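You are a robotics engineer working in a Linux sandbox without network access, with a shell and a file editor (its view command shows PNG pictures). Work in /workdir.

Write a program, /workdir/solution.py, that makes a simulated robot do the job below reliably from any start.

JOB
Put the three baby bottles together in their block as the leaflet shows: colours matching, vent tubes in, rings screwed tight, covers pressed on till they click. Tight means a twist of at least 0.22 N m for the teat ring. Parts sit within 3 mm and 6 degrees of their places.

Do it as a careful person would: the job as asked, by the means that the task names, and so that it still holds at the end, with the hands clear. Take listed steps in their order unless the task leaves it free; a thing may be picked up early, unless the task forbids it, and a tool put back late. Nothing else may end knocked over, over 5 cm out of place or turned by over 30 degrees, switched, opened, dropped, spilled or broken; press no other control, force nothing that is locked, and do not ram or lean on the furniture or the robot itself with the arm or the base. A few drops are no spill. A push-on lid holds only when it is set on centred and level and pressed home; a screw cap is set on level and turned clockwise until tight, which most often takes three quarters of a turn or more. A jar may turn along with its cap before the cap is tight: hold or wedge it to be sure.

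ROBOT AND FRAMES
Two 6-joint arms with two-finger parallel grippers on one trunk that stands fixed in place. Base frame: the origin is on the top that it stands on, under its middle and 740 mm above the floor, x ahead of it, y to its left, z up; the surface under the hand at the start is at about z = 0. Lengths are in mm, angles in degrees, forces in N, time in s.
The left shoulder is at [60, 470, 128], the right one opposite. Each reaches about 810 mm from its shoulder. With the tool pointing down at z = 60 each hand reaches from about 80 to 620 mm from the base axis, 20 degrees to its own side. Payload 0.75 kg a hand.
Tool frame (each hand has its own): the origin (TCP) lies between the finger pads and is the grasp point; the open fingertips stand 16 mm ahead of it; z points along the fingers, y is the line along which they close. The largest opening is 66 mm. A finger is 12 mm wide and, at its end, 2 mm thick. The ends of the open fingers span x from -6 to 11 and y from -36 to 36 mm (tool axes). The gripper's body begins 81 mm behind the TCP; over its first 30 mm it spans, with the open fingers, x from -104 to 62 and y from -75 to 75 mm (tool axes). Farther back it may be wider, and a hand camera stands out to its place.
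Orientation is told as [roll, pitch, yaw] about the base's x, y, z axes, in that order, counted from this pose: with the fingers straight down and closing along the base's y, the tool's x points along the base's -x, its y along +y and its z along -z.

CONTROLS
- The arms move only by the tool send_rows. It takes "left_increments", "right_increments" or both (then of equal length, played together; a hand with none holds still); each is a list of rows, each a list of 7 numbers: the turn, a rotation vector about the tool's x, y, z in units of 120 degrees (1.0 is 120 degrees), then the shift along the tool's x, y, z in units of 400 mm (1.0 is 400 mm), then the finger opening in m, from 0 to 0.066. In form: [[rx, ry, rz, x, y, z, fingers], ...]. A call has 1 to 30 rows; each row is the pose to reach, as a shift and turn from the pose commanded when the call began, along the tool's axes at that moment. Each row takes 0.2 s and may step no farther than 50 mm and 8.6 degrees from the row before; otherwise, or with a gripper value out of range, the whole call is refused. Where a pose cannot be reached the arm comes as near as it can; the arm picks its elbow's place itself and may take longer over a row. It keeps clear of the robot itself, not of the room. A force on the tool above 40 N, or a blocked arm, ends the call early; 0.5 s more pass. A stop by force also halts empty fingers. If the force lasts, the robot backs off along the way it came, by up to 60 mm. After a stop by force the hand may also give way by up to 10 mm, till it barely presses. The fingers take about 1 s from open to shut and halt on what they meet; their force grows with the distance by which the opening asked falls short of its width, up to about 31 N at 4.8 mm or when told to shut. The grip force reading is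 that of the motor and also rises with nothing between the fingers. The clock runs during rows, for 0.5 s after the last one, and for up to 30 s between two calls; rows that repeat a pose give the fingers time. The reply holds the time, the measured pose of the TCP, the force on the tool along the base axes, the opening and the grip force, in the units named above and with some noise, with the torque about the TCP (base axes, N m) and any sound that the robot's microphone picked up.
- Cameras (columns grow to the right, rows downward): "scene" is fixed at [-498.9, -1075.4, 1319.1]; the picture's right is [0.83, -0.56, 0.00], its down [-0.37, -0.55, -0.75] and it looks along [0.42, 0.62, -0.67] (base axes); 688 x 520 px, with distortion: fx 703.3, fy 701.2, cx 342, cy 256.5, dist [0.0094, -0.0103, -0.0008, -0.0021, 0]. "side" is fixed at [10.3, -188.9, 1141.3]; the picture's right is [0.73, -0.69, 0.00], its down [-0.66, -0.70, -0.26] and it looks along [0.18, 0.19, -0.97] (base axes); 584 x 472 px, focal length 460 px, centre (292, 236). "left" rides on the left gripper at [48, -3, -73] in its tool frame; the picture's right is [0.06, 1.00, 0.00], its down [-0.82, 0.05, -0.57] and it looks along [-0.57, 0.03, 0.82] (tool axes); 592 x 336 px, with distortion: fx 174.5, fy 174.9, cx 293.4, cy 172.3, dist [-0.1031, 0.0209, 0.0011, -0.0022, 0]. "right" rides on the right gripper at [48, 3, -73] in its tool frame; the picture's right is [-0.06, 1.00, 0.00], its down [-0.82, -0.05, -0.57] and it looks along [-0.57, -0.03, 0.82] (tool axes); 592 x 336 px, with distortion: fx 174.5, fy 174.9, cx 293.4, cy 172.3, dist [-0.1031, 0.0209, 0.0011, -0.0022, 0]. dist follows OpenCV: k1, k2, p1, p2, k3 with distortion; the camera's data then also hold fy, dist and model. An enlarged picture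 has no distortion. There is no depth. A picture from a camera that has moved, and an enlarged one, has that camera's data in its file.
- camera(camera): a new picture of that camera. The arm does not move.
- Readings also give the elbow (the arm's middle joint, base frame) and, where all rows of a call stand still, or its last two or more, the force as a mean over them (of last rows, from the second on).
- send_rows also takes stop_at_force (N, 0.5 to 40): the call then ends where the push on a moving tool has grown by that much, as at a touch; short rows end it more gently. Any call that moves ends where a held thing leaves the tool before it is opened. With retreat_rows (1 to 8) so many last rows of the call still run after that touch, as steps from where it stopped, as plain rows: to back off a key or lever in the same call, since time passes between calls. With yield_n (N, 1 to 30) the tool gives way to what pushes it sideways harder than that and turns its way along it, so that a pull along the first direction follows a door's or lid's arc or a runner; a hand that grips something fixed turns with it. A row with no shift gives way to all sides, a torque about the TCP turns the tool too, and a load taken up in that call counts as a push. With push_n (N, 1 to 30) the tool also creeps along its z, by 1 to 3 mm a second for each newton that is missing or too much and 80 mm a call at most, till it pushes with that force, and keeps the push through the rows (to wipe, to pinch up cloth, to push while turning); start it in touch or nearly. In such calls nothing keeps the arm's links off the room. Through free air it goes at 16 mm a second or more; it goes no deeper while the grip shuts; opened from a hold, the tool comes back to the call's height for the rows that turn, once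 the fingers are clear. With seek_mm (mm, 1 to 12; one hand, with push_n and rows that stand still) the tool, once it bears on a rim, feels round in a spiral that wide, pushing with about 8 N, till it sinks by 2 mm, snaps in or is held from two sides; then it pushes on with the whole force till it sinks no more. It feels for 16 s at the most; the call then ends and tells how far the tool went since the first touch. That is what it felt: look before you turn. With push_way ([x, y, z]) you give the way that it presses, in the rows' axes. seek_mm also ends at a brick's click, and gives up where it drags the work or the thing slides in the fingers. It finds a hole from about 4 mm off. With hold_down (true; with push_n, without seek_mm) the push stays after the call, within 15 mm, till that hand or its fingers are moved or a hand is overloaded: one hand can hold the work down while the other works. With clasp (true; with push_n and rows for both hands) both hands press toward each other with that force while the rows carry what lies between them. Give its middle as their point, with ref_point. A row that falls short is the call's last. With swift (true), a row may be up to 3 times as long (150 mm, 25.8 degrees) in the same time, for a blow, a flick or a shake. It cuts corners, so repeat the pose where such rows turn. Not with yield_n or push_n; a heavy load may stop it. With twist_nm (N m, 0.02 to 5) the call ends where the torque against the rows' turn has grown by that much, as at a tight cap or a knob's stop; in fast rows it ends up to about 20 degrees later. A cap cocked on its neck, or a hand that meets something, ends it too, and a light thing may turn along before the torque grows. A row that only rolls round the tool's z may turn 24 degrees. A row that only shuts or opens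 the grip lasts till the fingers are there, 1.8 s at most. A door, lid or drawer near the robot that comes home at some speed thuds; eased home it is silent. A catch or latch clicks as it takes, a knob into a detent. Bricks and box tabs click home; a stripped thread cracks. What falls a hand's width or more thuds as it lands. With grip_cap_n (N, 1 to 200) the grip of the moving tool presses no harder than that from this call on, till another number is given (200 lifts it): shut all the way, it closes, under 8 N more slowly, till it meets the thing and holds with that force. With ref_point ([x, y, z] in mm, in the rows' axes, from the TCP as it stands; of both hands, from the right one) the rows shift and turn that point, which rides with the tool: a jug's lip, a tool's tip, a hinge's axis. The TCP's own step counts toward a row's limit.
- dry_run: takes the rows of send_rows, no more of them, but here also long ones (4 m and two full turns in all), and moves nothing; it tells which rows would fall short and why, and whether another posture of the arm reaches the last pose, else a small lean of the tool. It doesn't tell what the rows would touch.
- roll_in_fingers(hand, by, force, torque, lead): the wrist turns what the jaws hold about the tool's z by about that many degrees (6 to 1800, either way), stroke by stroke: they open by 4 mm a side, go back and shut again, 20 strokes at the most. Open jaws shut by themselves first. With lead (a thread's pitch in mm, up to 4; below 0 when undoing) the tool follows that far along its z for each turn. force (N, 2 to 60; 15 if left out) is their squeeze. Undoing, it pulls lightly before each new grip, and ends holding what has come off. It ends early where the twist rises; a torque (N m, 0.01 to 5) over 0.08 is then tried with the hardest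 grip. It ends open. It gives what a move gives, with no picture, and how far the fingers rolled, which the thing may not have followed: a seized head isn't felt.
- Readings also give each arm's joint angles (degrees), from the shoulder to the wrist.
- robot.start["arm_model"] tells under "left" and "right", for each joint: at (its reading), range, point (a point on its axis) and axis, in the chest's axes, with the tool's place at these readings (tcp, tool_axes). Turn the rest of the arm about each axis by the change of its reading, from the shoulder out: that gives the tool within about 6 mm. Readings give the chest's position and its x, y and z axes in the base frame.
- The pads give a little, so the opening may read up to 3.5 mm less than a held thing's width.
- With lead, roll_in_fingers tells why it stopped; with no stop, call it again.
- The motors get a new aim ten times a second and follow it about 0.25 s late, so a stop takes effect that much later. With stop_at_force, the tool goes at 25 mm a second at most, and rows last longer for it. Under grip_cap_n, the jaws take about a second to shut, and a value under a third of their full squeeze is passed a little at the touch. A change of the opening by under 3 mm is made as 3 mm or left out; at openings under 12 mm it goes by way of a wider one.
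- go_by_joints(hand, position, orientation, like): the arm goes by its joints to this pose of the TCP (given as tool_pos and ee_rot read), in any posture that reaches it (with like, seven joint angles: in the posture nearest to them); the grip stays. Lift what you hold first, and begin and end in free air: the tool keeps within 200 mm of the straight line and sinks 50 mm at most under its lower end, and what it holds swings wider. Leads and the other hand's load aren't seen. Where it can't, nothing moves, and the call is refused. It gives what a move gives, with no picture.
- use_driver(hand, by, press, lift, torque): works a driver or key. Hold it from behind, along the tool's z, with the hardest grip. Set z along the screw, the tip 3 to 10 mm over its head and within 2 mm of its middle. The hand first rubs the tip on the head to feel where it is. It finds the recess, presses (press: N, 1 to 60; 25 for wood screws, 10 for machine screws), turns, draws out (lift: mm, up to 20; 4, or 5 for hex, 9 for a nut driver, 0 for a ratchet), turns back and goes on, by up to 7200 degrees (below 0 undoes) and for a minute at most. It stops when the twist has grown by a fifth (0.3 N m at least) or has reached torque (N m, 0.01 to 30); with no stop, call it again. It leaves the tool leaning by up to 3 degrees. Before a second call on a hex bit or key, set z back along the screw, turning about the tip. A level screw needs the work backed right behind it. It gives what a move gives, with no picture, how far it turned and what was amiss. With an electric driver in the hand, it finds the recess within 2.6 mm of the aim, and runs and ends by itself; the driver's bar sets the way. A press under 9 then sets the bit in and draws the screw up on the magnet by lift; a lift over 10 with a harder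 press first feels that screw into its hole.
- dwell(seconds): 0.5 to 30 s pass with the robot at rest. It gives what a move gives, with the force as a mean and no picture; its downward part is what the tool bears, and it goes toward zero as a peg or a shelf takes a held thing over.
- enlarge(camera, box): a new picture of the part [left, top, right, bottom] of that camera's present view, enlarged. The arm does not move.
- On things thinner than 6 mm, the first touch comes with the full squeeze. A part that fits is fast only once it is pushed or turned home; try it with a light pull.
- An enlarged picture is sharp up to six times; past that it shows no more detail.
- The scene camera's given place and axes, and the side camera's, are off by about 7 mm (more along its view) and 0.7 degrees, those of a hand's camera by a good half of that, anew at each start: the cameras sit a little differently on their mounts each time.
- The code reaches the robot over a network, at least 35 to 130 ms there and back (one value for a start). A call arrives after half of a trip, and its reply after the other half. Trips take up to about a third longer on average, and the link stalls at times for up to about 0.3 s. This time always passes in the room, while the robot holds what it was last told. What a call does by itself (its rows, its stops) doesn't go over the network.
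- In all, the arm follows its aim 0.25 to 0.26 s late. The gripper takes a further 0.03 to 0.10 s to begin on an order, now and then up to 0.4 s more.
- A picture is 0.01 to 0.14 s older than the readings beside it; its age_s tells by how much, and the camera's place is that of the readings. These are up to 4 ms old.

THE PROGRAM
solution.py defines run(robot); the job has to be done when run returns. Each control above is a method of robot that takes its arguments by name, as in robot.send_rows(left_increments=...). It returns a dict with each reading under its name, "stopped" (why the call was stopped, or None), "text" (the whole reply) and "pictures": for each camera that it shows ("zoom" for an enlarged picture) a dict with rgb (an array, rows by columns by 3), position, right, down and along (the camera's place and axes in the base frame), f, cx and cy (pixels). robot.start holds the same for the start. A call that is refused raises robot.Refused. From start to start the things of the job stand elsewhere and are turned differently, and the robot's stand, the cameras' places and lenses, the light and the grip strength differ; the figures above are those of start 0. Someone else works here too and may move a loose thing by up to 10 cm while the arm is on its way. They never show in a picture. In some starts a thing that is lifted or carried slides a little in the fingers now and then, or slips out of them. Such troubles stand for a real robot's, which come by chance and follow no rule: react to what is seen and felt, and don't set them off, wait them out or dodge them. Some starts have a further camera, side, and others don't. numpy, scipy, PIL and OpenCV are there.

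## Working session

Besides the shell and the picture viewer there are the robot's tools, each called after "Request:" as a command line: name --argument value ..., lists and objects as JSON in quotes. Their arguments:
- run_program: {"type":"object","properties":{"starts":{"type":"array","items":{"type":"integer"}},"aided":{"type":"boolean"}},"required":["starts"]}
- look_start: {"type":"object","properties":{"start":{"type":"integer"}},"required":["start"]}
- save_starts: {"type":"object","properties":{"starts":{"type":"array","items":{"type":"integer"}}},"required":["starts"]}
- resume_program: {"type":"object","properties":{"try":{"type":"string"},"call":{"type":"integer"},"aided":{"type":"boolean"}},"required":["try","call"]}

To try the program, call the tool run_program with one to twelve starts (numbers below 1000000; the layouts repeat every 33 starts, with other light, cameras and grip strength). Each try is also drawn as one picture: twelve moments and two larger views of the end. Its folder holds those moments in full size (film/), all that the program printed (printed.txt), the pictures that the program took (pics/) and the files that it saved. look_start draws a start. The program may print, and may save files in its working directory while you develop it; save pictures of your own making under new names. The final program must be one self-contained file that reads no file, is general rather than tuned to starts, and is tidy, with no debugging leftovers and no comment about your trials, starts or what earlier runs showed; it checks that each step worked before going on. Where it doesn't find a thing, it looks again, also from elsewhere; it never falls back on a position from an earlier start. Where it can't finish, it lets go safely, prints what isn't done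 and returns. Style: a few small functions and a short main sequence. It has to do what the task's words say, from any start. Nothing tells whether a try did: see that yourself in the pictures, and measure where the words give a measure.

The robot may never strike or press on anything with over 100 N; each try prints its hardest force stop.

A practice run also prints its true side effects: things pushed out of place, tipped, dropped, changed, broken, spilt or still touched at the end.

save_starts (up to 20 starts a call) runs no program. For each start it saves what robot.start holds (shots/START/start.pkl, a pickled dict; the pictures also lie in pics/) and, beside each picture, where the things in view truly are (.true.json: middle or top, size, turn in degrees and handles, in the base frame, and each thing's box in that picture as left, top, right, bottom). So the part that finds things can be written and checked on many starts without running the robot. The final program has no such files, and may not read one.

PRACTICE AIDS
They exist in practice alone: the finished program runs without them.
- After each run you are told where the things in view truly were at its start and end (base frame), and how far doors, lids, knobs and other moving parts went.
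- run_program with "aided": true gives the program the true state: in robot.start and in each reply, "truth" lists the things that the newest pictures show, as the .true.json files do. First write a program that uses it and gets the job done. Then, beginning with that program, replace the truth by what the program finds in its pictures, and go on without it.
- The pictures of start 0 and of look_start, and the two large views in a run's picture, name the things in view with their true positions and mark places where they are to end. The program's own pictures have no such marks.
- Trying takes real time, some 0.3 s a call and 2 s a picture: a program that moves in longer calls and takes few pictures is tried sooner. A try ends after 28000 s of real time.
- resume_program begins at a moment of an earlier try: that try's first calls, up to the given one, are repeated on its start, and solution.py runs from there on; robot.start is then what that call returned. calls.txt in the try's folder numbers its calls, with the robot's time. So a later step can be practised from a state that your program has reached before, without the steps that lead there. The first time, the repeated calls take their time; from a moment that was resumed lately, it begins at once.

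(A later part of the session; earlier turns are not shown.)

```bash
cd /workdir; cat src/40_plan.py src/45_search.py
```

```text
# ---------------------------------------------------------------- keeping clear

# Round bodies, as cylinders: radius, bottom, top.
BODIES = dict(bottle=[(27, 0, 95), (19, 95, 112)], tube=[(4, 0, 70), (18, 70.5, 73), (7, 73, 85)],
              ring=[(25, 0, 12), (22, 12, 18), (15, 18, 33), (6, 33, 50)], cover=[(25, 0, 49)],
              mast=[(48, 0, 45), (34, 45, 800)], shoulder=[(100, -128, -119), (60, -119, 40)])
# Balls that fill the hand: x, y, z in the tool frame and the radius. A finger's y counts from its pad.
FINGER_BALLS = np.array([(.5, 1.5, 13, 3), (6, 1.5, 13, 3), (-1.5, 3.5, 3, 5), (6.5, 3.5, 3, 5), (-4, 6, -10, 8),
                         (6, 6, -10, 8), (-10, 11, -30, 14), (9, 11, -30, 14), (-14, 8, -58, 18), (9, 8, -58, 18)])
HAND_BALLS = np.array([(0, 0, -190, 42), (0, 0, -140, 40), (0, 0, -96, 32), (-50, 0, -105, 24), (50, 0, -82, 18),
                       (0, 52, -96, 28), (0, -52, -96, 28), (-92, 0, -110, 35)])
# Balls in the tool frame, mirrored in y, out of which the controller keeps the middle of the arm's foot.
KEEP_OUT, FOOT = np.array([(8, 33, 7, 126), (0, 35, -78, 166), (-140, 14, -120, 120)]), (0, 0, -96)
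LOWEST, HIGHEST = np.array([(-150, -95, 18, -125, 14, -170), (150, 67, 160, 125, 121, 170)])
CLUTTER_X, CLUTTER_Z = 635, 165


def distance(kind, T, points):
    """How far these points lie outside a thing of this kind at this pose."""
    local = lambda frame: frame[:3, :3].T @ (points - frame[:3, 3]).T
    beyond = [np.abs(local(T @ box @ pose(z / 2 * UP))) - [[x], [y], [z / 2]] for box, x, y, z in BOXES.get(kind, [])]
    if kind in BODIES:
        x, y, z = local(T)
        off_axis = np.sqrt(x * x + y * y)
        beyond = [np.array([off_axis - radius, np.maximum(low - z, z - top)]) for radius, low, top in BODIES[kind]]
    return np.min([norm(np.maximum(d, 0).T) + np.minimum(d.max(0), 0) for d in beyond], 0)


@functools.cache
def extent(kind):
    """The corners of boxes that enclose a thing."""
    boxes = BOXES.get(kind) or [(pose(low * UP), radius, radius, top - low) for radius, low, top in BODIES[kind]]
    return np.vstack([carry(box, corners(*size)) for box, *size in boxes])


def surface(kind):
    """Points spread over a round part."""
    return np.vstack([circle(radius, z, 8 if radius > 10 else 2) for radius, low, top in BODIES[kind]
                      for z in np.linspace(low, top, int(top - low) // 24 + 2)])


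def room_for(points, obstacles, horizon=70):
    """How far each point is from the nearest obstacle. What may stand at the far edge only counts a little."""
    flat = points.reshape(-1, 3)
    x, y, z = flat.T.copy()
    far = np.maximum(CLUTTER_X - x, z - CLUTTER_Z)
    room = np.maximum(far, 6 + far / 25)
    for kind, T in obstacles:
        box = carry(T, extent(kind))
        low, high = box.min(0) - horizon, box.max(0) + horizon
        near = np.flatnonzero((x > low[0]) & (x < high[0]) & (y > low[1]) & (y < high[1]) & (z < high[2]))
        if len(near):
            room[near] = np.minimum(room[near], distance(kind, T, flat[near]))
    return room.reshape(points.shape[:-1])


def clearance(arm, q, obstacles, opening, load=None):
    """For an array of joint angles: the arm's least distance to anything, and its least height."""
    chain = [arm.shoulder.local @ T for T in frames(q + arm.linkage.error(arm.linkage.load))]
    finger = FINGER_BALLS + (0, opening / 2, 0, 0)
    balls = np.vstack([HAND_BALLS, finger, finger * (1, -1, 1, 1)])
    if load:
        balls = np.vstack([balls, np.pad(carry(load.local, surface(load.kind)), ((0, 0), (0, 1)))])
    hand = carry(chain[6], balls[:, :3])
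    links = np.concatenate([carry(chain[1], [(0, 0, z) for z in (120, 180, 240, 300)]),
                            carry(chain[2], [(x, 0, 0) for x in (0, 50, 100, 150, 200)])], -2)
    points, radii = np.concatenate([hand, links], -2), np.r_[balls[:, 3], np.full(9, 36)]
    own = norm(hand[..., 4:8, None, :] - links[..., None, :, :]) - balls[4:8, 3:] - 20
    kept = [norm(carry(frames(q)[6], KEEP_OUT[:, :3] * (1, y, 1)) - FOOT) - KEEP_OUT[:, 3] + 5 for y in (1, -1)]
    room = [(room_for(points, obstacles) - radii).min(-1), own.min((-1, -2)), np.min(kept, (0, -1))]
    return np.min(room, 0), (points[..., 2] - radii).min(-1)


def strain(q):
    """How awkward these joint angles are; infinite beyond the joints' ranges."""
    cost = ((q[..., 3] / 70) ** 2 + (q[..., 5] / 200) ** 2 + (np.maximum(42 - q[..., 2], 0) / 14) ** 2
            + (np.maximum(40 - q[..., 4], 0) / 16) ** 2)
    return np.where(((q > LOWEST) & (q < HIGHEST)).all(-1), cost, np.inf)


def crowding(room, wanted=14):
    """What it costs to have only this much room; infinite at a touch."""
    return np.where(room > 1, 8 * (np.maximum(wanted - room, 0) / wanted) ** 2, np.inf)


def sweep_cost(arm, tools, obstacles, opening):
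    """The cost of each sequence (first axis) of tool poses."""
    q = arm.joints(tools)
    cost = strain(q).max(0) + np.where(np.abs(np.diff(q, axis=0)).sum(0).max(-1) < 90, 0, np.inf)
    for barred in arm.barred:
        cost[(np.abs(q - barred).max(-1) < 12).any(0)] = np.inf
    fine = np.isfinite(cost)
    if fine.any():
        room, height = clearance(arm, q[:, fine], obstacles, opening)
        cost[fine] += crowding(room.min(0)) + crowding(height.min(0) + .5, 3)
    return cost


def route(arm, goal, obstacles, ceiling):
    """Joint angles on the way to a tool pose: up, across above the ceiling, and down."""
    def stops(T):
        inward = unit((arm.origin - T)[:3, 3] * LEVEL)
        moves = [dz * UP + dr * inward for dz in (0, 45, 90, 140, 200, 270) for dr in (0, 50, 130, -60) if dz or not dr]
        q = arm.joints(shifted(T, moves))
        return q[np.isfinite(strain(q))]

    def leg(start, end, over):
        q = np.linspace(*np.broadcast_arrays(start, end), 14 if over else 7)
        room, height = clearance(arm, q, obstacles, arm.gap, arm.held)
        travel = np.diff(frames(q)[6][..., :3, 3], axis=0)
        low = np.maximum(ceiling - height, 0).mean(0) * np.maximum(norm(travel[..., :2]).sum(0) - 25, 0)
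        tight = (np.maximum(25 - room, 0) ** 2).mean(0) + 300 * np.maximum(2 - room, 0).max(0)
        return norm(travel).sum(0) + 3 * tight + low / 4 + 300 * np.maximum(-height, 0).max(0), room.min(0)

    end = arm.joints(goal)
    if not np.isfinite(end).all():
        raise Trouble('a pose is out of reach')
    ups, downs = np.vstack([arm.q, stops(arm.tool.pose())]), np.vstack([end, stops(goal)])
    costs = leg(arm.q, ups, False)[0][:, None] + leg(downs, end, False)[0]
    across, room = leg(ups[:, None], downs, True)
    i, j = np.unravel_index(np.argmin(costs + across), costs.shape)
    if room[i, j] < min(0, leg(arm.q, arm.q, False)[1] - 2):
        arm.barred.append(end)
        raise Trouble('there is no free way')
    return [ups[i], downs[j], end]


# ---------------------------------------------------------------- choosing grasps and vantage points

TURNS = spin(2, np.arange(0, 360, 10))
PINCH, FINGERTIP, HOVER = np.array([2.5, 0, 10]), 15.9, 60


def vantage(arm, point, heading, height, obstacles):
    """The cost and pose of a tool that points at a spot from this height, best from near this heading."""
    lean = np.array([0, 12, 24, 36, 48])
    back = shifted(np.eye(4), -np.outer(height / np.cos(lean * DEG), UP))
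    tools = pose(point) @ spin(2, heading) @ TURNS @ (spin(1, -lean) @ DOWN @ back)[:, None]
    off = np.abs((np.arange(0, 360, 10) + 180) % 360 - 180)
    cost = sweep_cost(arm, np.array([tools, shifted(tools, -15 * UP)]), obstacles, OPEN)
    cost += (off / 25) ** 2 + ((lean[:, None] - 18) / 18) ** 2
    best = np.unravel_index(np.argmin(cost), cost.shape)
    return cost[best], tools[best]


def grip(tips, lean, pinch=PINCH):
    """The tool's pose in a part's frame, leaning by this much, with its fingertips at this height of the part."""
    height = tips + (FINGERTIP - pinch[2]) * np.cos(lean * DEG) + 5 * abs(np.sin(lean * DEG)) * (abs(lean) < 70)
    return pose(height * UP) @ spin(1, lean) @ DOWN @ pose(np.negative(pinch))


def visits(arm, T, grips, lift, opening, obstacles):
    """Costs and tool poses for every grip and every turn about a part at T.

    The empty hand comes and goes along its fingers, the full hand by the shift `lift`.
    """
    upward = T[2, :2]
    tools = T @ spin(2, np.arctan2(upward[1], upward[0]) / DEG) @ TURNS @ grips[:, None]
    sweep = [shifted(tools, -back * tools[..., :3, 2]) for back in (HOVER, HOVER / 2, 12)]
    sweep += [shifted(tools, part * lift) for part in (0, .5, 1)]
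    askew = 12 * tools[..., 2, 1] ** 2 + (np.arccos(np.clip(-tools[..., 2, 2], -1, 1)) / DEG / 35) ** 2
    blind = (np.maximum(grips[:, 2:3, 0] - .34, 0) / .33) ** 2
    return sweep_cost(arm, np.array(sweep), obstacles, opening) + askew + blind, tools


def way_out(kind, T, obstacles):
    """A short and steep shift that takes a loose part, top first, to where it can be raised freely."""
    ways = unit(np.vstack([UP, circle(1, 1, 24), circle(1, .5, 24), circle(1, .2, 24)]))
    ways = ways[ways[:, :2] @ T[:2, 2] > -.1]
    shifts, parts = np.vstack([length * ways for length in (55, 85, 115)]), np.linspace(.12, 1, 16)[:, None, None]
    swept = carry(T, surface(kind)) + np.vstack([parts * shifts, shifts + 80 * parts * UP])[:, :, None]
    room = room_for(swept, obstacles)
    room = np.minimum(room[:16].min((0, 2)), 4) + np.minimum(room[16:].min((0, 2)), 10)
    return shifts[np.argmax(room + 2 * unit(shifts)[:, 2] - norm(shifts) / 40)]


def free_spots(obstacles, count):
    """Roomy places on the table before the robot, well apart."""
    spots = np.mgrid[110:460:20, -360:361:20, 25:26].reshape(3, -1).T.astype(float)
    room = np.minimum(room_for(spots, obstacles, 90), 90)
    merit = np.where(room > 50, room - np.abs(spots[:, 1]) / 6, -np.inf)
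    for _ in range(count):
        if np.isfinite(merit.max()):
            spot = spots[np.argmax(merit)]
            merit[norm(spots - spot) < 70] = -np.inf
            yield spot * LEVEL


# ---------------------------------------------------------------- finding things in a picture

# For each kind: the height of its middle, the tilts at which it can rest, the least share of its edges to be met.
MIDDLE = dict(block=30, stand=84, leaflet=0, bottle=54, tube=72, ring=9, cover=25)
RESTS = dict(bottle=(0, 90), tube=(0, 78.5), ring=(0, 117), cover=(0, 90, 180))
# The tilts, and the heights of table, block and stand, at which a fallen part may lie on or against something.
PROPPED = list(itertools.product(np.linspace(0, 180, 8), (0, 30, 84)))
# Turns a bottle end for end, which leaves its coloured sleeve where it was.
END_FOR_END = pose(109 * UP, (0, 180, 0))
CONVINCING = dict(block=.7, stand=.82, leaflet=.85, bottle=.58, tube=.63, ring=.61, cover=.72)


def resting(kind, lean):
    """The pose of a thing that rests on the table at this tilt, with its middle over the origin."""
    T = spin(1, lean) @ pose(-MIDDLE[kind] * UP)
    return shifted(T, -UP * carry(T, surface(kind) if lean else [(0, 0, 0)])[:, 2].min())


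def unexplained(view, points, others):
    """Those of these points that lie neither in a known thing nor in line with one."""
    for kind, T in others:
        behind = points + (0 if kind in BOXES else 80) * unit(points - view.eye)
        points = points[~blocks_view(kind, T, behind, view.eye) & (distance(kind, T, points) > 4)]
    return points


def stands_apart(view, thing, T, others, propped):
    """Whether a thing at this pose is neither inside a known thing nor just a picture of one, nor hangs in the air."""
    reach = 15 if propped else np.inf
    if thing.kind in BODIES and not -9 < room_for(carry(T, surface(thing.kind)), others).min() < reach:
        return False
    return len(unexplained(view, carry(T, [MIDDLE[thing.kind] * UP]), others)) > 0


def spots_for(view, thing, height, step):
    """The points at this height where the picture shows the thing's colour."""
    bounds = np.s_[300:640:step, -400:400:step] if thing.kind == 'leaflet' else np.s_[-90:660:step, -740:720:step]
    spots = np.mgrid[bounds].reshape(2, -1).T
    spots = np.c_[spots, np.full(len(spots), height)]
    if thing.kind == 'leaflet':
        return spots
    shows = view.share(thing.colour) * view.open * (view.pale() if thing.colour == 'white' else 1)
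    shows = cv2.dilate(shows, np.ones((int(view.focal[0] * dict(bottle=.17, ring=.08).get(thing.kind, .012)),) * 2))
    return spots[(sample(shows, view.project(spots)) > .5) & (unit(view.eye - spots)[:, 2] > .6)]


def contrast(view, thing, poses, width):
    """For each pose, how far the thing's colour lies inside its outline and not outside."""
    pieces = outline(thing, np.array([0, -50, 2000.] if thing.kind in BOXES else [250., 0, 350]), False)
    points, out = (np.vstack([p[i] for p in pieces if p[0] == thing.colour]) for i in (1, 2))
    points, out = (a[::len(a) // 30 + 1] for a in (points, out))
    inner, outer = (view.project(carry(poses, points + side * out)) for side in (-min(width, 3), width))
    share = view.share(thing.colour)
    if thing.colour == 'white':
        brighter = (sample(view.hsv[2], inner) + 1) / (sample(view.hsv[2], outer) + 1)
        score = sample(share, inner) * ramp(brighter, 1.03, 1.2)
    else:
        score = np.maximum(sample(share, inner) - sample(share, outer), 0)
    return (score * sample(view.open, outer)).mean(1)


def likely_poses(view, thing, lean, floor, others):
    """A few rough poses at which the picture may show the thing, resting at this tilt and height."""
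    rest, step = shifted(resting(thing.kind, lean), floor * UP), 8 if thing.kind in BOXES else 4
    spots = unexplained(view, spots_for(view, thing, carry(rest, MIDDLE[thing.kind] * UP)[2], step), others)
    yaws = (np.arange(-115, -64, 3) if thing.kind == 'leaflet' else np.arange(0, 180, 5) if thing.kind in BOXES
            else np.arange(0, 360, 10) if lean % 180 else np.zeros(1))
    poses = shifted(spin(2, yaws) @ rest, spots[:, None] * LEVEL).reshape(-1, 4, 4)
    if not len(poses):
        return
    if thing.kind in BODIES:
        eye = np.einsum('ni,nij->nj', view.eye - poses[:, :3, 3], poses[:, :3, :3])
        poses = poses @ spin(2, np.arctan2(eye[:, 1], eye[:, 0]) / DEG)
    scores = np.concatenate([contrast(view, thing, poses[i:i + 4000], step) for i in range(0, len(poses), 4000)])
    middles = carry(poses, [MIDDLE[thing.kind] * UP])[:, 0]
    for _ in range(7):
        best = np.argmax(scores)
        if scores[best] < .2:
            return
        yield poses[best]
        if thing.kind == 'bottle' and lean:
            yield poses[best] @ END_FOR_END
        scores[norm(middles - middles[best]) < 4 * step] = 0


def search(view, thing, others, rests, riders):
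    """The best convincing fit of the thing in one of these rests, with what rides on it, if the picture has one."""
    askew, propped = 5 if len(rests) > 1 else 2.5, rests is PROPPED
    spread, best, most = np.diag([6, 6, 6, askew, askew, 4]) ** 2, None, 0
    least = 1.1 * CONVINCING[thing.kind] if propped else thing.convincing * (.85 if riders else 1)
    in_sight = .4 if riders else .52 if thing.kind in ('leaflet', 'tube') else .68
    for lean, floor in rests:
        for T in likely_poses(view, thing, lean, floor, others):
            if thing.kind == 'block' and T[:3, 0] @ thing.pose()[:3, 0] < 0:
                T = T @ spin(2, 180)
            fit = Fit(view, thing, T, spread, others + [(kind, T @ local) for kind, local in riders])
            clear = fit.shown > in_sight and (not propped or fit.met > 25 and view.resolves(T[:3, 3]))
            if clear and fit.share > least and fit.stretch < 4.5 and stands_apart(view, thing, fit.T, others, propped):
                merit = fit.share * (2 + fit.shown) - fit.stretch / 20
                best, most = (fit, merit) if merit > most else (best, most)
    return best
```

```bash
cd /workdir; cat src/20_vision.py; cat dev/t83.py
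```

```text
# ---------------------------------------------------------------- what the parts look like

POCKETS = (-95, 0, 95)

# Colour classes: hue, its tolerance, least saturation.
HUES = dict(green=(97, 50, .25), purple=(297, 52, .22), orange=(22, 16, .45), wood=(27, 16, .42),
            blue=(205, 25, .18), cream=(40, 22, .12))
COLOURS = ('green', 'orange', 'purple')

# Things made of boxes: the pose of each box's underside, its half length, half width and height.
BOXES = dict(block=[(pose(), 145, 45, 30)], leaflet=[(pose(turn=(-27, 0, 0)), 210, 2, 297)],
             stand=[(pose(), 100, 35, 5), (pose((0, 0, 79)), 100, 20, 5),
                    (pose((98, 0, 0)), 2, 20, 80), (pose((-98, 0, 0)), 2, 20, 80)])
# Round parts, as (radius, height) profiles: pieces whose silhouettes show, each with the colour inside.
SILHOUETTES = dict(
    bottle=[('own', [(27.2, 30), (27.2, 78)])],
    tube=[('own', [(3.8, 1), (3.8, 70)]), ('own', [(17.7, 70.5), (17.7, 73.2)]),
          ('own', [(6.7, 73), (6.7, 83.7), (5.7, 84.7)])],
    ring=[('own', [(24.4, 0), (24.4, 12)]), ('cream', [(5, 46.7), (6, 49), (3, 52.7)])],
    cover=[('own', [(23.9, 0), (24.1, 28), (20.9, 39.8), (11.4, 48.1), (2, 48.5)])])
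# Circles that show as edges: colour outside, radius, height.
RIMS = dict(bottle=[('own', 27.2, 78), ('any', 18.5, 112), ('any', 15.7, 112)], ring=[('own', 16.9, 18)])
# A bottle that lies, or is seen from the side, shows its foot, shoulder and neck instead of its mouth.
SIDE_VIEW = [('own', [(26.6, 30), (26.6, 79)]), ('any', [(24.9, 0), (26.9, 2), (26.9, 30)]),
             ('any', [(26.9, 79), (26.9, 86), (17.7, 100.5)]), ('any', [(17.7, 100.5), (17.7, 112)])]
# Opaque cylinders: radius, bottom, top.
OPAQUE = dict(bottle=[(27, 30, 78)], tube=[(4, 0, 70), (18, 70.5, 73), (7, 73, 85)],
              ring=[(24.4, 0, 12), (21, 12, 18), (16.8, 18, 26), (13, 26, 33), (8, 33, 39), (5, 39, 52)],
              cover=[(24, 0, 32), (19.5, 32, 42), (10, 42, 47.5)])
HAZY = dict(OPAQUE, bottle=[(31, 0, 30), (28, 30, 95), (18.5, 95, 112)])
# One finger in the tool frame, y counted from its pad: edges with their outward side, and its shadow.
FINGER_EDGES = [((8.1, 1.9, 15.9), (14.2, 14.7, -14), (1, .3, .3), 14),
                ((8.1, -.1, 15.9), (-1.7, -.1, 15.9), (0, -1, .3), 4),
                ((-1.7, -.1, 15.9), (-23.45, 5.9, -45), (-.3, -1, 0), 16)]
FINGER_SHADOW = [(9, 1.5, 17), (15.5, 14, -14), (17.5, 15, -18), (17.5, 90, -18), (-20, 90, -60),
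                 (-38, 8, -70), (-23.45, 5, -45), (-1.7, -.7, 17), (9, -.7, 17)]


def corners(half_x, half_y, height):
    return np.array([(x, y, z) for x in (-half_x, half_x) for y in (-half_y, half_y) for z in (0, height)], float)


def silhouette(points, eye):
    along = unit(points.mean(0) - eye)
    right = unit(np.cross(along, (.1, .9, .3)))
    flat = (points - eye) @ np.array([right, np.cross(along, right)]).T / ((points - eye) @ along)[:, None]
    return points[cv2.convexHull(np.float32(flat * 1000), returnPoints=False)[:, 0]]


def along_loop(loop, eye, count):
    """Evenly spaced points on a closed line, and the directions that lead out of it as the eye sees it."""
    closed = np.vstack([loop, loop[:1]])
    way = np.r_[0, np.cumsum(norm(np.diff(closed, axis=0)))]
    at = (np.arange(count) + .5) / count * way[-1] + np.array([[0], [.3], [-.3]])
    points, ahead, behind = np.stack([np.interp(at, way, c, period=way[-1]) for c in closed.T], -1)
    out = unit(np.cross(ahead - behind, points - eye))
    return points, out * np.sign(((points - loop.mean(0)) * out).sum(1))[:, None]


def finger_outline(gap, eye):
    pieces = []
    for mirror in np.array([(1, 1, 1), (1, -1, 1)]):
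        for start, end, side, count in FINGER_EDGES:
            points = (np.linspace(start, end, count + 2)[1:-1] + (0, gap / 2, 0)) * mirror
            out = unit(np.cross(points[1] - points[0], points - eye))
            pieces.append(('finger', points, out * np.sign(out @ (side * mirror))[:, None]))
    return pieces


def outline(thing, eye, lying):
    """The edges that a thing shows to an eye, in its own frame: (colour class, points, outward directions)."""
    if thing.kind == 'fingers':
        return finger_outline(thing.gap, eye)
    profiles, rims, pieces = SILHOUETTES.get(thing.kind, []), RIMS.get(thing.kind, []), []
    if thing.kind == 'bottle' and (lying or eye[2] < 100):
        profiles, rims = SIDE_VIEW, [('own', r, z) for r, z in SIDE_VIEW[0][1] if (eye[2] - z) * (z - 54) > 0]
    hulls = [('own', carry(T, corners(*size))) for T, *size in BOXES.get(thing.kind, [])[:2]]
    for colour, hull in hulls + [(colour, np.vstack([circle(r, z) for r, z in each])) for colour, each in profiles]:
        loop = silhouette(hull, eye)
        size = np.ptp(loop, axis=0).max()
        points, out = along_loop(loop, eye, 14 if size < 25 else 40 if size < 250 else 120)
        inside = blocks_view(thing.kind, np.eye(4), 2 * (points + 1.5 * out) - eye, eye, OPAQUE)
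        pieces += [(colour, points[~inside], out[~inside]), ('faint', points[inside], out[inside])]
    for colour, radius, z in rims:
        points, out = along_loop(circle(radius, z), eye, 24)
        pieces.append((colour, points, -out))
    if thing.kind == 'block':
        pieces += [('hole', *along_loop(circle(29, 30, x=x), eye, 24)) for x in POCKETS]
    if thing.kind == 'bottle':
        pieces = [clear_on_glass(eye, *piece) for piece in pieces]
    return [(thing.colour if colour == 'own' else colour, points, out) for colour, points, out in pieces]


def clear_on_glass(eye, colour, points, out):
    """The part of a bottle's edge that shows clearly: the sleeve's sides and near rims, the glass away from it."""
    z = points[:, 2]
    side = (np.abs(z - 54) < 23) & (unit(eye - points)[:, 2] < .9)
    near = points[:, :2] @ eye[:2] > 660 + 2 * norm(eye)
    clear = np.abs(z[:, None] - (30, 79, 100.5)).min(1) > .5 if colour == 'any' else side | near
    return colour, points[clear], out[clear]


def blocks_view(kind, T, points, eye, solids=HAZY):
    """Which of these points a thing of this kind at this pose hides from the eye."""
    start, way = carry(inv(T), points), (eye - points) @ T[:3, :3] + 1e-9
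    hidden = np.zeros(len(points), bool)
    for box, *size in BOXES.get(kind, []):
        low, high = corners(*size)[[0, -1]] + [[1], [-1]]
        a, b = ((end - carry(inv(box), start)) / (way @ box[:3, :3]) for end in (low, high))
        hidden |= np.maximum(np.minimum(a, b).max(1), 0) < np.minimum(np.maximum(a, b).min(1), 1)
    closest = -(start[:, :2] * way[:, :2]).sum(1) / (way[:, :2] ** 2).sum(1)
    for radius, bottom, top in solids.get(kind, []):
        a, b = (bottom + .5 - start[:, 2]) / way[:, 2], (top - .5 - start[:, 2]) / way[:, 2]
        a, b = np.maximum(np.minimum(a, b), 0), np.minimum(np.maximum(a, b), 1)
        hidden |= (a < b) & (norm(start[:, :2] + np.clip(closest, a, b)[:, None] * way[:, :2]) < radius - 1)
    return hidden


# ---------------------------------------------------------------- pictures

def camera_pose(picture):
    u, _, v = np.linalg.svd(np.transpose([picture['right'], picture['down'], picture['along']]))
    T = pose(picture['position'])
    T[:3, :3] = u @ v
    return T


def white_balance(rgb):
    """The gains that make the commonest near-neutral colour grey."""
    pixels = rgb[::4, ::4].reshape(-1, 3) + 1.
    pixels = pixels[(pixels.mean(1) > 60) & (pixels.max(1) < 245)]
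    cast, tint = np.zeros(2), np.log(pixels[:, [0, 2]] / pixels[:, [1]])
    for width in (.25, .15, .1, .06, .06):
        weight = bell(norm(tint - cast), width)
        cast = weight @ tint / max(weight.sum(), 1e-9)
    return np.float32(np.exp([-cast[0], 0, -cast[1]]))


def ramp(value, low, high):
    return np.clip((value - low) / (high - low), 0, 1)


class View:
    """A picture, with the lens and the estimated pose of its camera."""

    def __init__(self, picture, camera, gains):
        self.camera, self.maps = camera, {}
        self.focal = np.array([picture['f'], picture.get('fy', picture['f'])])
        self.centre = np.array([picture['cx'], picture['cy']]) - .5
        self.dist = picture.get('dist', np.zeros(5))
        self.image = cv2.GaussianBlur(picture['rgb'] * gains, (0, 0), .7)
        self.hsv = cv2.split(cv2.cvtColor(self.image, cv2.COLOR_RGB2HSV))
        self.open = np.pad(np.ones(np.subtract(self.image.shape[:2], 8), np.float32), 4)
        self.update()

    def update(self):
        self.T = self.camera.pose()
        self.eye = self.T[:3, 3]

    def lens(self, flat):
        (x, y), (k1, k2, p1, p2, k3) = np.moveaxis(flat, -1, 0), self.dist
        r = x * x + y * y
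        scale = 1 + r * (k1 + r * (k2 + r * k3))
        bent = x * scale + 2 * p1 * x * y + p2 * (r + 2 * x * x), y * scale + p1 * (r + 2 * y * y) + 2 * p2 * x * y
        return np.stack(bent, -1) * self.focal + self.centre

    def project(self, points):
        seen = (points - self.eye) @ self.T[:3, :3]
        return self.lens(seen[..., :2] / np.maximum(seen[..., 2:], norm(seen[..., :2])[..., None] / 3 + 1e-6))

    def resolves(self, points):
        """Whether the picture is close enough to show these places in detail."""
        return self.focal[0] > .75 * norm(self.eye - points)

    def cover_fingers(self, tool, gap):
        shadow = np.add(FINGER_SHADOW, (0, gap / 2, 0))
        shadow = np.linspace(shadow, np.roll(shadow, -1, 0), 8, axis=1).reshape(-1, 3)
        for mirror in (1, -1):
            cv2.fillPoly(self.open, [np.int32(self.project(carry(tool, shadow * (1, mirror, 1))))], 0)
        self.open = cv2.erode(self.open, np.ones((5, 5)))

    def share(self, colour):
        """How far each pixel belongs to a colour class, from 0 to 1."""
        if colour not in self.maps:
            hue, saturation, value = self.hsv
            if colour == 'white':
                self.maps[colour] = ramp(saturation, .27, .19) * ramp(value, 30, 50)
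            else:
                middle, width, least = HUES[colour]
                self.maps[colour] = (ramp(np.abs(hue - middle), 1.25 * width, .75 * width)
                                     * ramp(saturation, .4 * least, 1.4 * least) * ramp(saturation * value, 6, 14))
        return self.maps[colour]

    def pale(self):
        """Which pixels are brighter than the table round them."""
        value = self.hsv[2]
        weight = self.open * self.share('white') + 1e-3
        blur = lambda a: cv2.blur(a, (int(self.focal[0] / 2),) * 2)
        return value > 1.06 * blur(value * weight) / blur(weight)


def sample(image, pixels):
    """The image's values at an array of pixels; 0 outside it."""
    flat = np.float32(pixels).reshape(-1, 2)
    grid = np.pad(flat, ((0, 512 - len(flat) % 512), (0, 0))).reshape(-1, 512, 2)
    values = cv2.remap(image, grid, None, cv2.INTER_LINEAR).reshape((-1,) + image.shape[2:])
    return values[:len(flat)].reshape(pixels.shape[:-1] + image.shape[2:])


# ---------------------------------------------------------------- fitting outlines to edges

SCATTER = np.random.default_rng(0).normal(size=(700, 6))


class Edges:
    """The visible outline of a thing at a trial pose, and the picture's edges across it."""

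    def __init__(self, view, thing, T, others, reach):
        pieces = outline(thing, carry(inv(T), view.eye), tilt(T) > 45)
        points, out = carry(T, np.vstack([p[1] for p in pieces])), np.vstack([p[2] for p in pieces]) @ T[:3, :3].T
        piece = np.repeat(np.arange(len(pieces)), [len(p[1]) for p in pieces])
        shown = ~blocks_view(thing.kind, T, points, view.eye, OPAQUE)
        whole = shown.sum()
        for kind, other in others:
            shown &= ~blocks_view(kind, other, points, view.eye)
        shown &= sample(view.open, view.project(points)) > .9
        points, out, self.piece = points[shown], out[shown], piece[shown]
        self.count, self.shown = len(points), len(points) / max(whole, 1)
        if self.count < 8:
            return
        self.pixels = view.project(points)
        slope = (view.project(points[:, None] + .1 * np.eye(3)) - self.pixels[:, None]) / .1
        tangent = unit(np.einsum('ni,nij->nj', np.cross(out, points - view.eye), slope))
        self.normal = tangent[:, ::-1] * (1, -1)
        self.normal *= np.sign(np.einsum('ni,nij,nj->n', out, slope, self.normal))[:, None]
        pull = np.einsum('nij,nj->ni', slope, self.normal)
        self.rows = np.c_[pull, np.cross(points - T[:3, 3], pull) * DEG]
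        self.scale = np.median(norm(pull))
        self.reach = int(reach(self.rows))
        self.scan(view, tangent, np.array([p[0] for p in pieces])[self.piece], thing.credit >= SURE)

    def scan(self, view, tangent, colours, familiar):
        """Scores every pixel on each normal as the edge that is looked for."""
        line = self.pixels[:, None] + np.arange(-self.reach - 3, self.reach + 4)[:, None] * self.normal[:, None]
        rgb = sum(sample(view.image, line + k * tangent[:, None]) for k in (-1, 0, 1)) / 3
        change = (rgb[:, 3:-1] - rgb[:, 1:-3]) / 2
        strength, brighter = norm(change) / 3 ** .5, change.mean(2)[:, 1:-1] > 0
        before, here, after = strength[:, :-2], strength[:, 1:-1], strength[:, 2:]
        inner, outer = (lambda a: (a[:, :-6] + a[:, 1:-5]) / 2), (lambda a: (a[:, 6:] + a[:, 5:-1]) / 2)
        self.counted = colours != 'faint'
        fits = np.ones(here.shape) * np.where(self.counted, 1, .5)[:, None]
        for colour in set(colours) - {'any', 'faint'}:
            k = colours == colour
            if colour == 'finger':
                dark, light = inner(rgb[k].max(2)), outer(rgb[k].max(2))
                fits[k] = brighter[k] * ramp(dark, 100, 80) * ramp((light + 5) / (dark + 5), 1.3, 2.3)
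                continue
            classes = ('wood', *COLOURS) if colour in ('wood', 'hole') else [colour]
            share = np.max([sample(view.share(each), line[k]) for each in classes], 0)
            drop = ramp(inner(share) - outer(share), .05, .3)
            beyond = dict(hole=brighter[k] * outer(share),
                          white=np.maximum(1 - (.15 if familiar else .6) * brighter[k], drop))
            fits[k] = ramp(inner(share), .1, .4) * beyond.get(colour, np.maximum(drop, .3))
        self.offsets = np.arange(-self.reach, self.reach + 1) + (before - after) / np.minimum(
            2 * (before - 2 * here + after), -1e-6)
        self.score = fits * ((here >= after) & (here > before)) * ramp(np.sqrt(here), 1, 3.5) * (
            outer(rgb.max(2)) > 30)

    def search(self, spread):
        """The step, among many drawn from this spread, that brings the outline onto the most edges."""
        root, best = np.linalg.cholesky(spread), np.zeros(6)
        for width, blur in ((1.4, 3), (.5, 1.8), (.2, 1.1)):
            gaps = np.arange(self.score.shape[1])[:, None] - np.arange(self.score.shape[1])
            field = np.pad((self.score[:, None] * bell(gaps, blur)).max(2), ((0, 0), (1, 1)))
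            trials = best + width * SCATTER
            at = np.clip(np.rint(trials @ (self.rows @ root).T).astype(int) + self.reach + 1, 0, field.shape[1] - 1)
            best = trials[np.argmax(field[np.arange(self.count), at].sum(1) - .3 * (trials ** 2).sum(1))]
        return root @ best

    def refine(self, step, prior, so_far):
        """Robust least squares from this step on; leaves the information and the share of edges met."""
        slack = .45 + .12 * self.scale
        bias = np.c_[np.eye(self.piece.max() + 1)[self.piece] * (.25 + .2 * self.scale),
                     self.normal * (.12 + .1 * self.scale)]
        rows, fitted = np.c_[self.rows, bias], np.r_[step, np.zeros(bias.shape[1])]
        stiff, start = np.eye(len(fitted)), np.r_[so_far, np.zeros(bias.shape[1])]
        stiff[:6, :6] = prior
        for width in slack * np.array([3, 2.2, 1.6, 1.6]):
            miss = self.offsets - (rows @ fitted)[:, None]
            vote = self.score * bell(miss, width)
            pick = np.arange(self.count), vote.argmax(1)
            weight = np.sqrt(self.score[pick]) * bell(miss[pick], width)
            info = rows.T @ (rows * weight[:, None]) / slack ** 2
            pull = rows.T @ (weight * np.where(weight > 0, self.offsets[pick], 0)) / slack ** 2
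            fitted = np.linalg.solve(info + stiff, pull - stiff @ start)
        self.weight = weight
        shed = np.c_[np.eye(6), -info[:6, 6:] @ inv(info[6:, 6:] + stiff[6:, 6:])]
        self.info, self.pull = shed @ info[:, :6], shed @ pull
        return fitted[:6]


class Fit:
    """A thing's pose as one picture shows it, looked for within a spread round a guess."""

    def __init__(self, view, thing, guess, spread, others):
        spread = spread + np.diag([.2, .2, .2, .1, .1, .1]) ** 2
        wide = lambda rows: np.clip(3.5 * np.sqrt(((rows @ spread) * rows).sum(1).max()) + 3, 4, 30)
        self.guess, self.T, self.met, self.share = guess, guess, 0, 0
        for reach in (wide, lambda rows: 5, lambda rows: 4):
            self.edges = edges = Edges(view, thing, self.T, others, reach)
            self.shown = edges.shown
            if edges.count < 8:
                return
            step = edges.search(spread) if reach is wide else np.zeros(6)
            step = edges.refine(step, inv(spread), step_between(guess, self.T))
            before, self.T = self.T, nudged(self.T, step)
        self.met = edges.weight[edges.counted].sum()
        self.share = self.met / max(edges.counted.sum(), 1)
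        off = step_between(guess, self.T)
        self.stretch = np.sqrt(off @ inv(spread) @ off)
        values, vectors = np.linalg.eigh(edges.info)
        self.root = .6 * (vectors * np.sqrt(np.maximum(values, 0))).T
        weak = inv(spread) * .01
        self.seen = inv(view.T) @ nudged(before, np.linalg.solve(edges.info + weak, edges.pull + weak @ step))

    def worth(self, thing):
        """How much this fit can be trusted to tell where the camera is."""
        return (self.share - thing.convincing + .15) * self.met * self.edges.scale if self.met else -99
"""collect views of lying bottles"""
exec(open('/workdir/dev/rp.py').read())
out=[]
def hook(S,n,arm,v,fits,R):
    for t in S.parts('bottle'):
        if t.known() and t in fits and (tilt(t.pose())>45 or (arm.held is t and arm.gap>45)):
            f=fits[t]; g=Fit(v,t,t.pose()@END_FOR_END,np.diag([6,6,6,5,5,4])**2,S.others(t)); e,tt=evec(t)
            eye=carry(inv(t.pose()),v.eye); held=t.parent is arm.tool
            print(n,name(t),'held' if held else '    ','seen%d eye z%4.0f d%3.0f share %.2f v%.1f | flip %.2f | e%s tilt %.0f/%s'%(t.seen,eye[2],norm(eye[:2]),f.share,f.shown,g.share,e.round(),tilt(t.pose()),tt))
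            w=__import__('copy').copy(v); w.camera=None; w.maps={}
            if norm(e)<9: out.append((n,t.colour,held,w,f.T,S.others(t)))
replay(sys.argv[1],int(sys.argv[2]),hook,draw=[int(a) for a in sys.argv[3:]])
pickle.dump(out,open('/workdir/dev/lying_%s.pkl'%sys.argv[1],'wb'))
```

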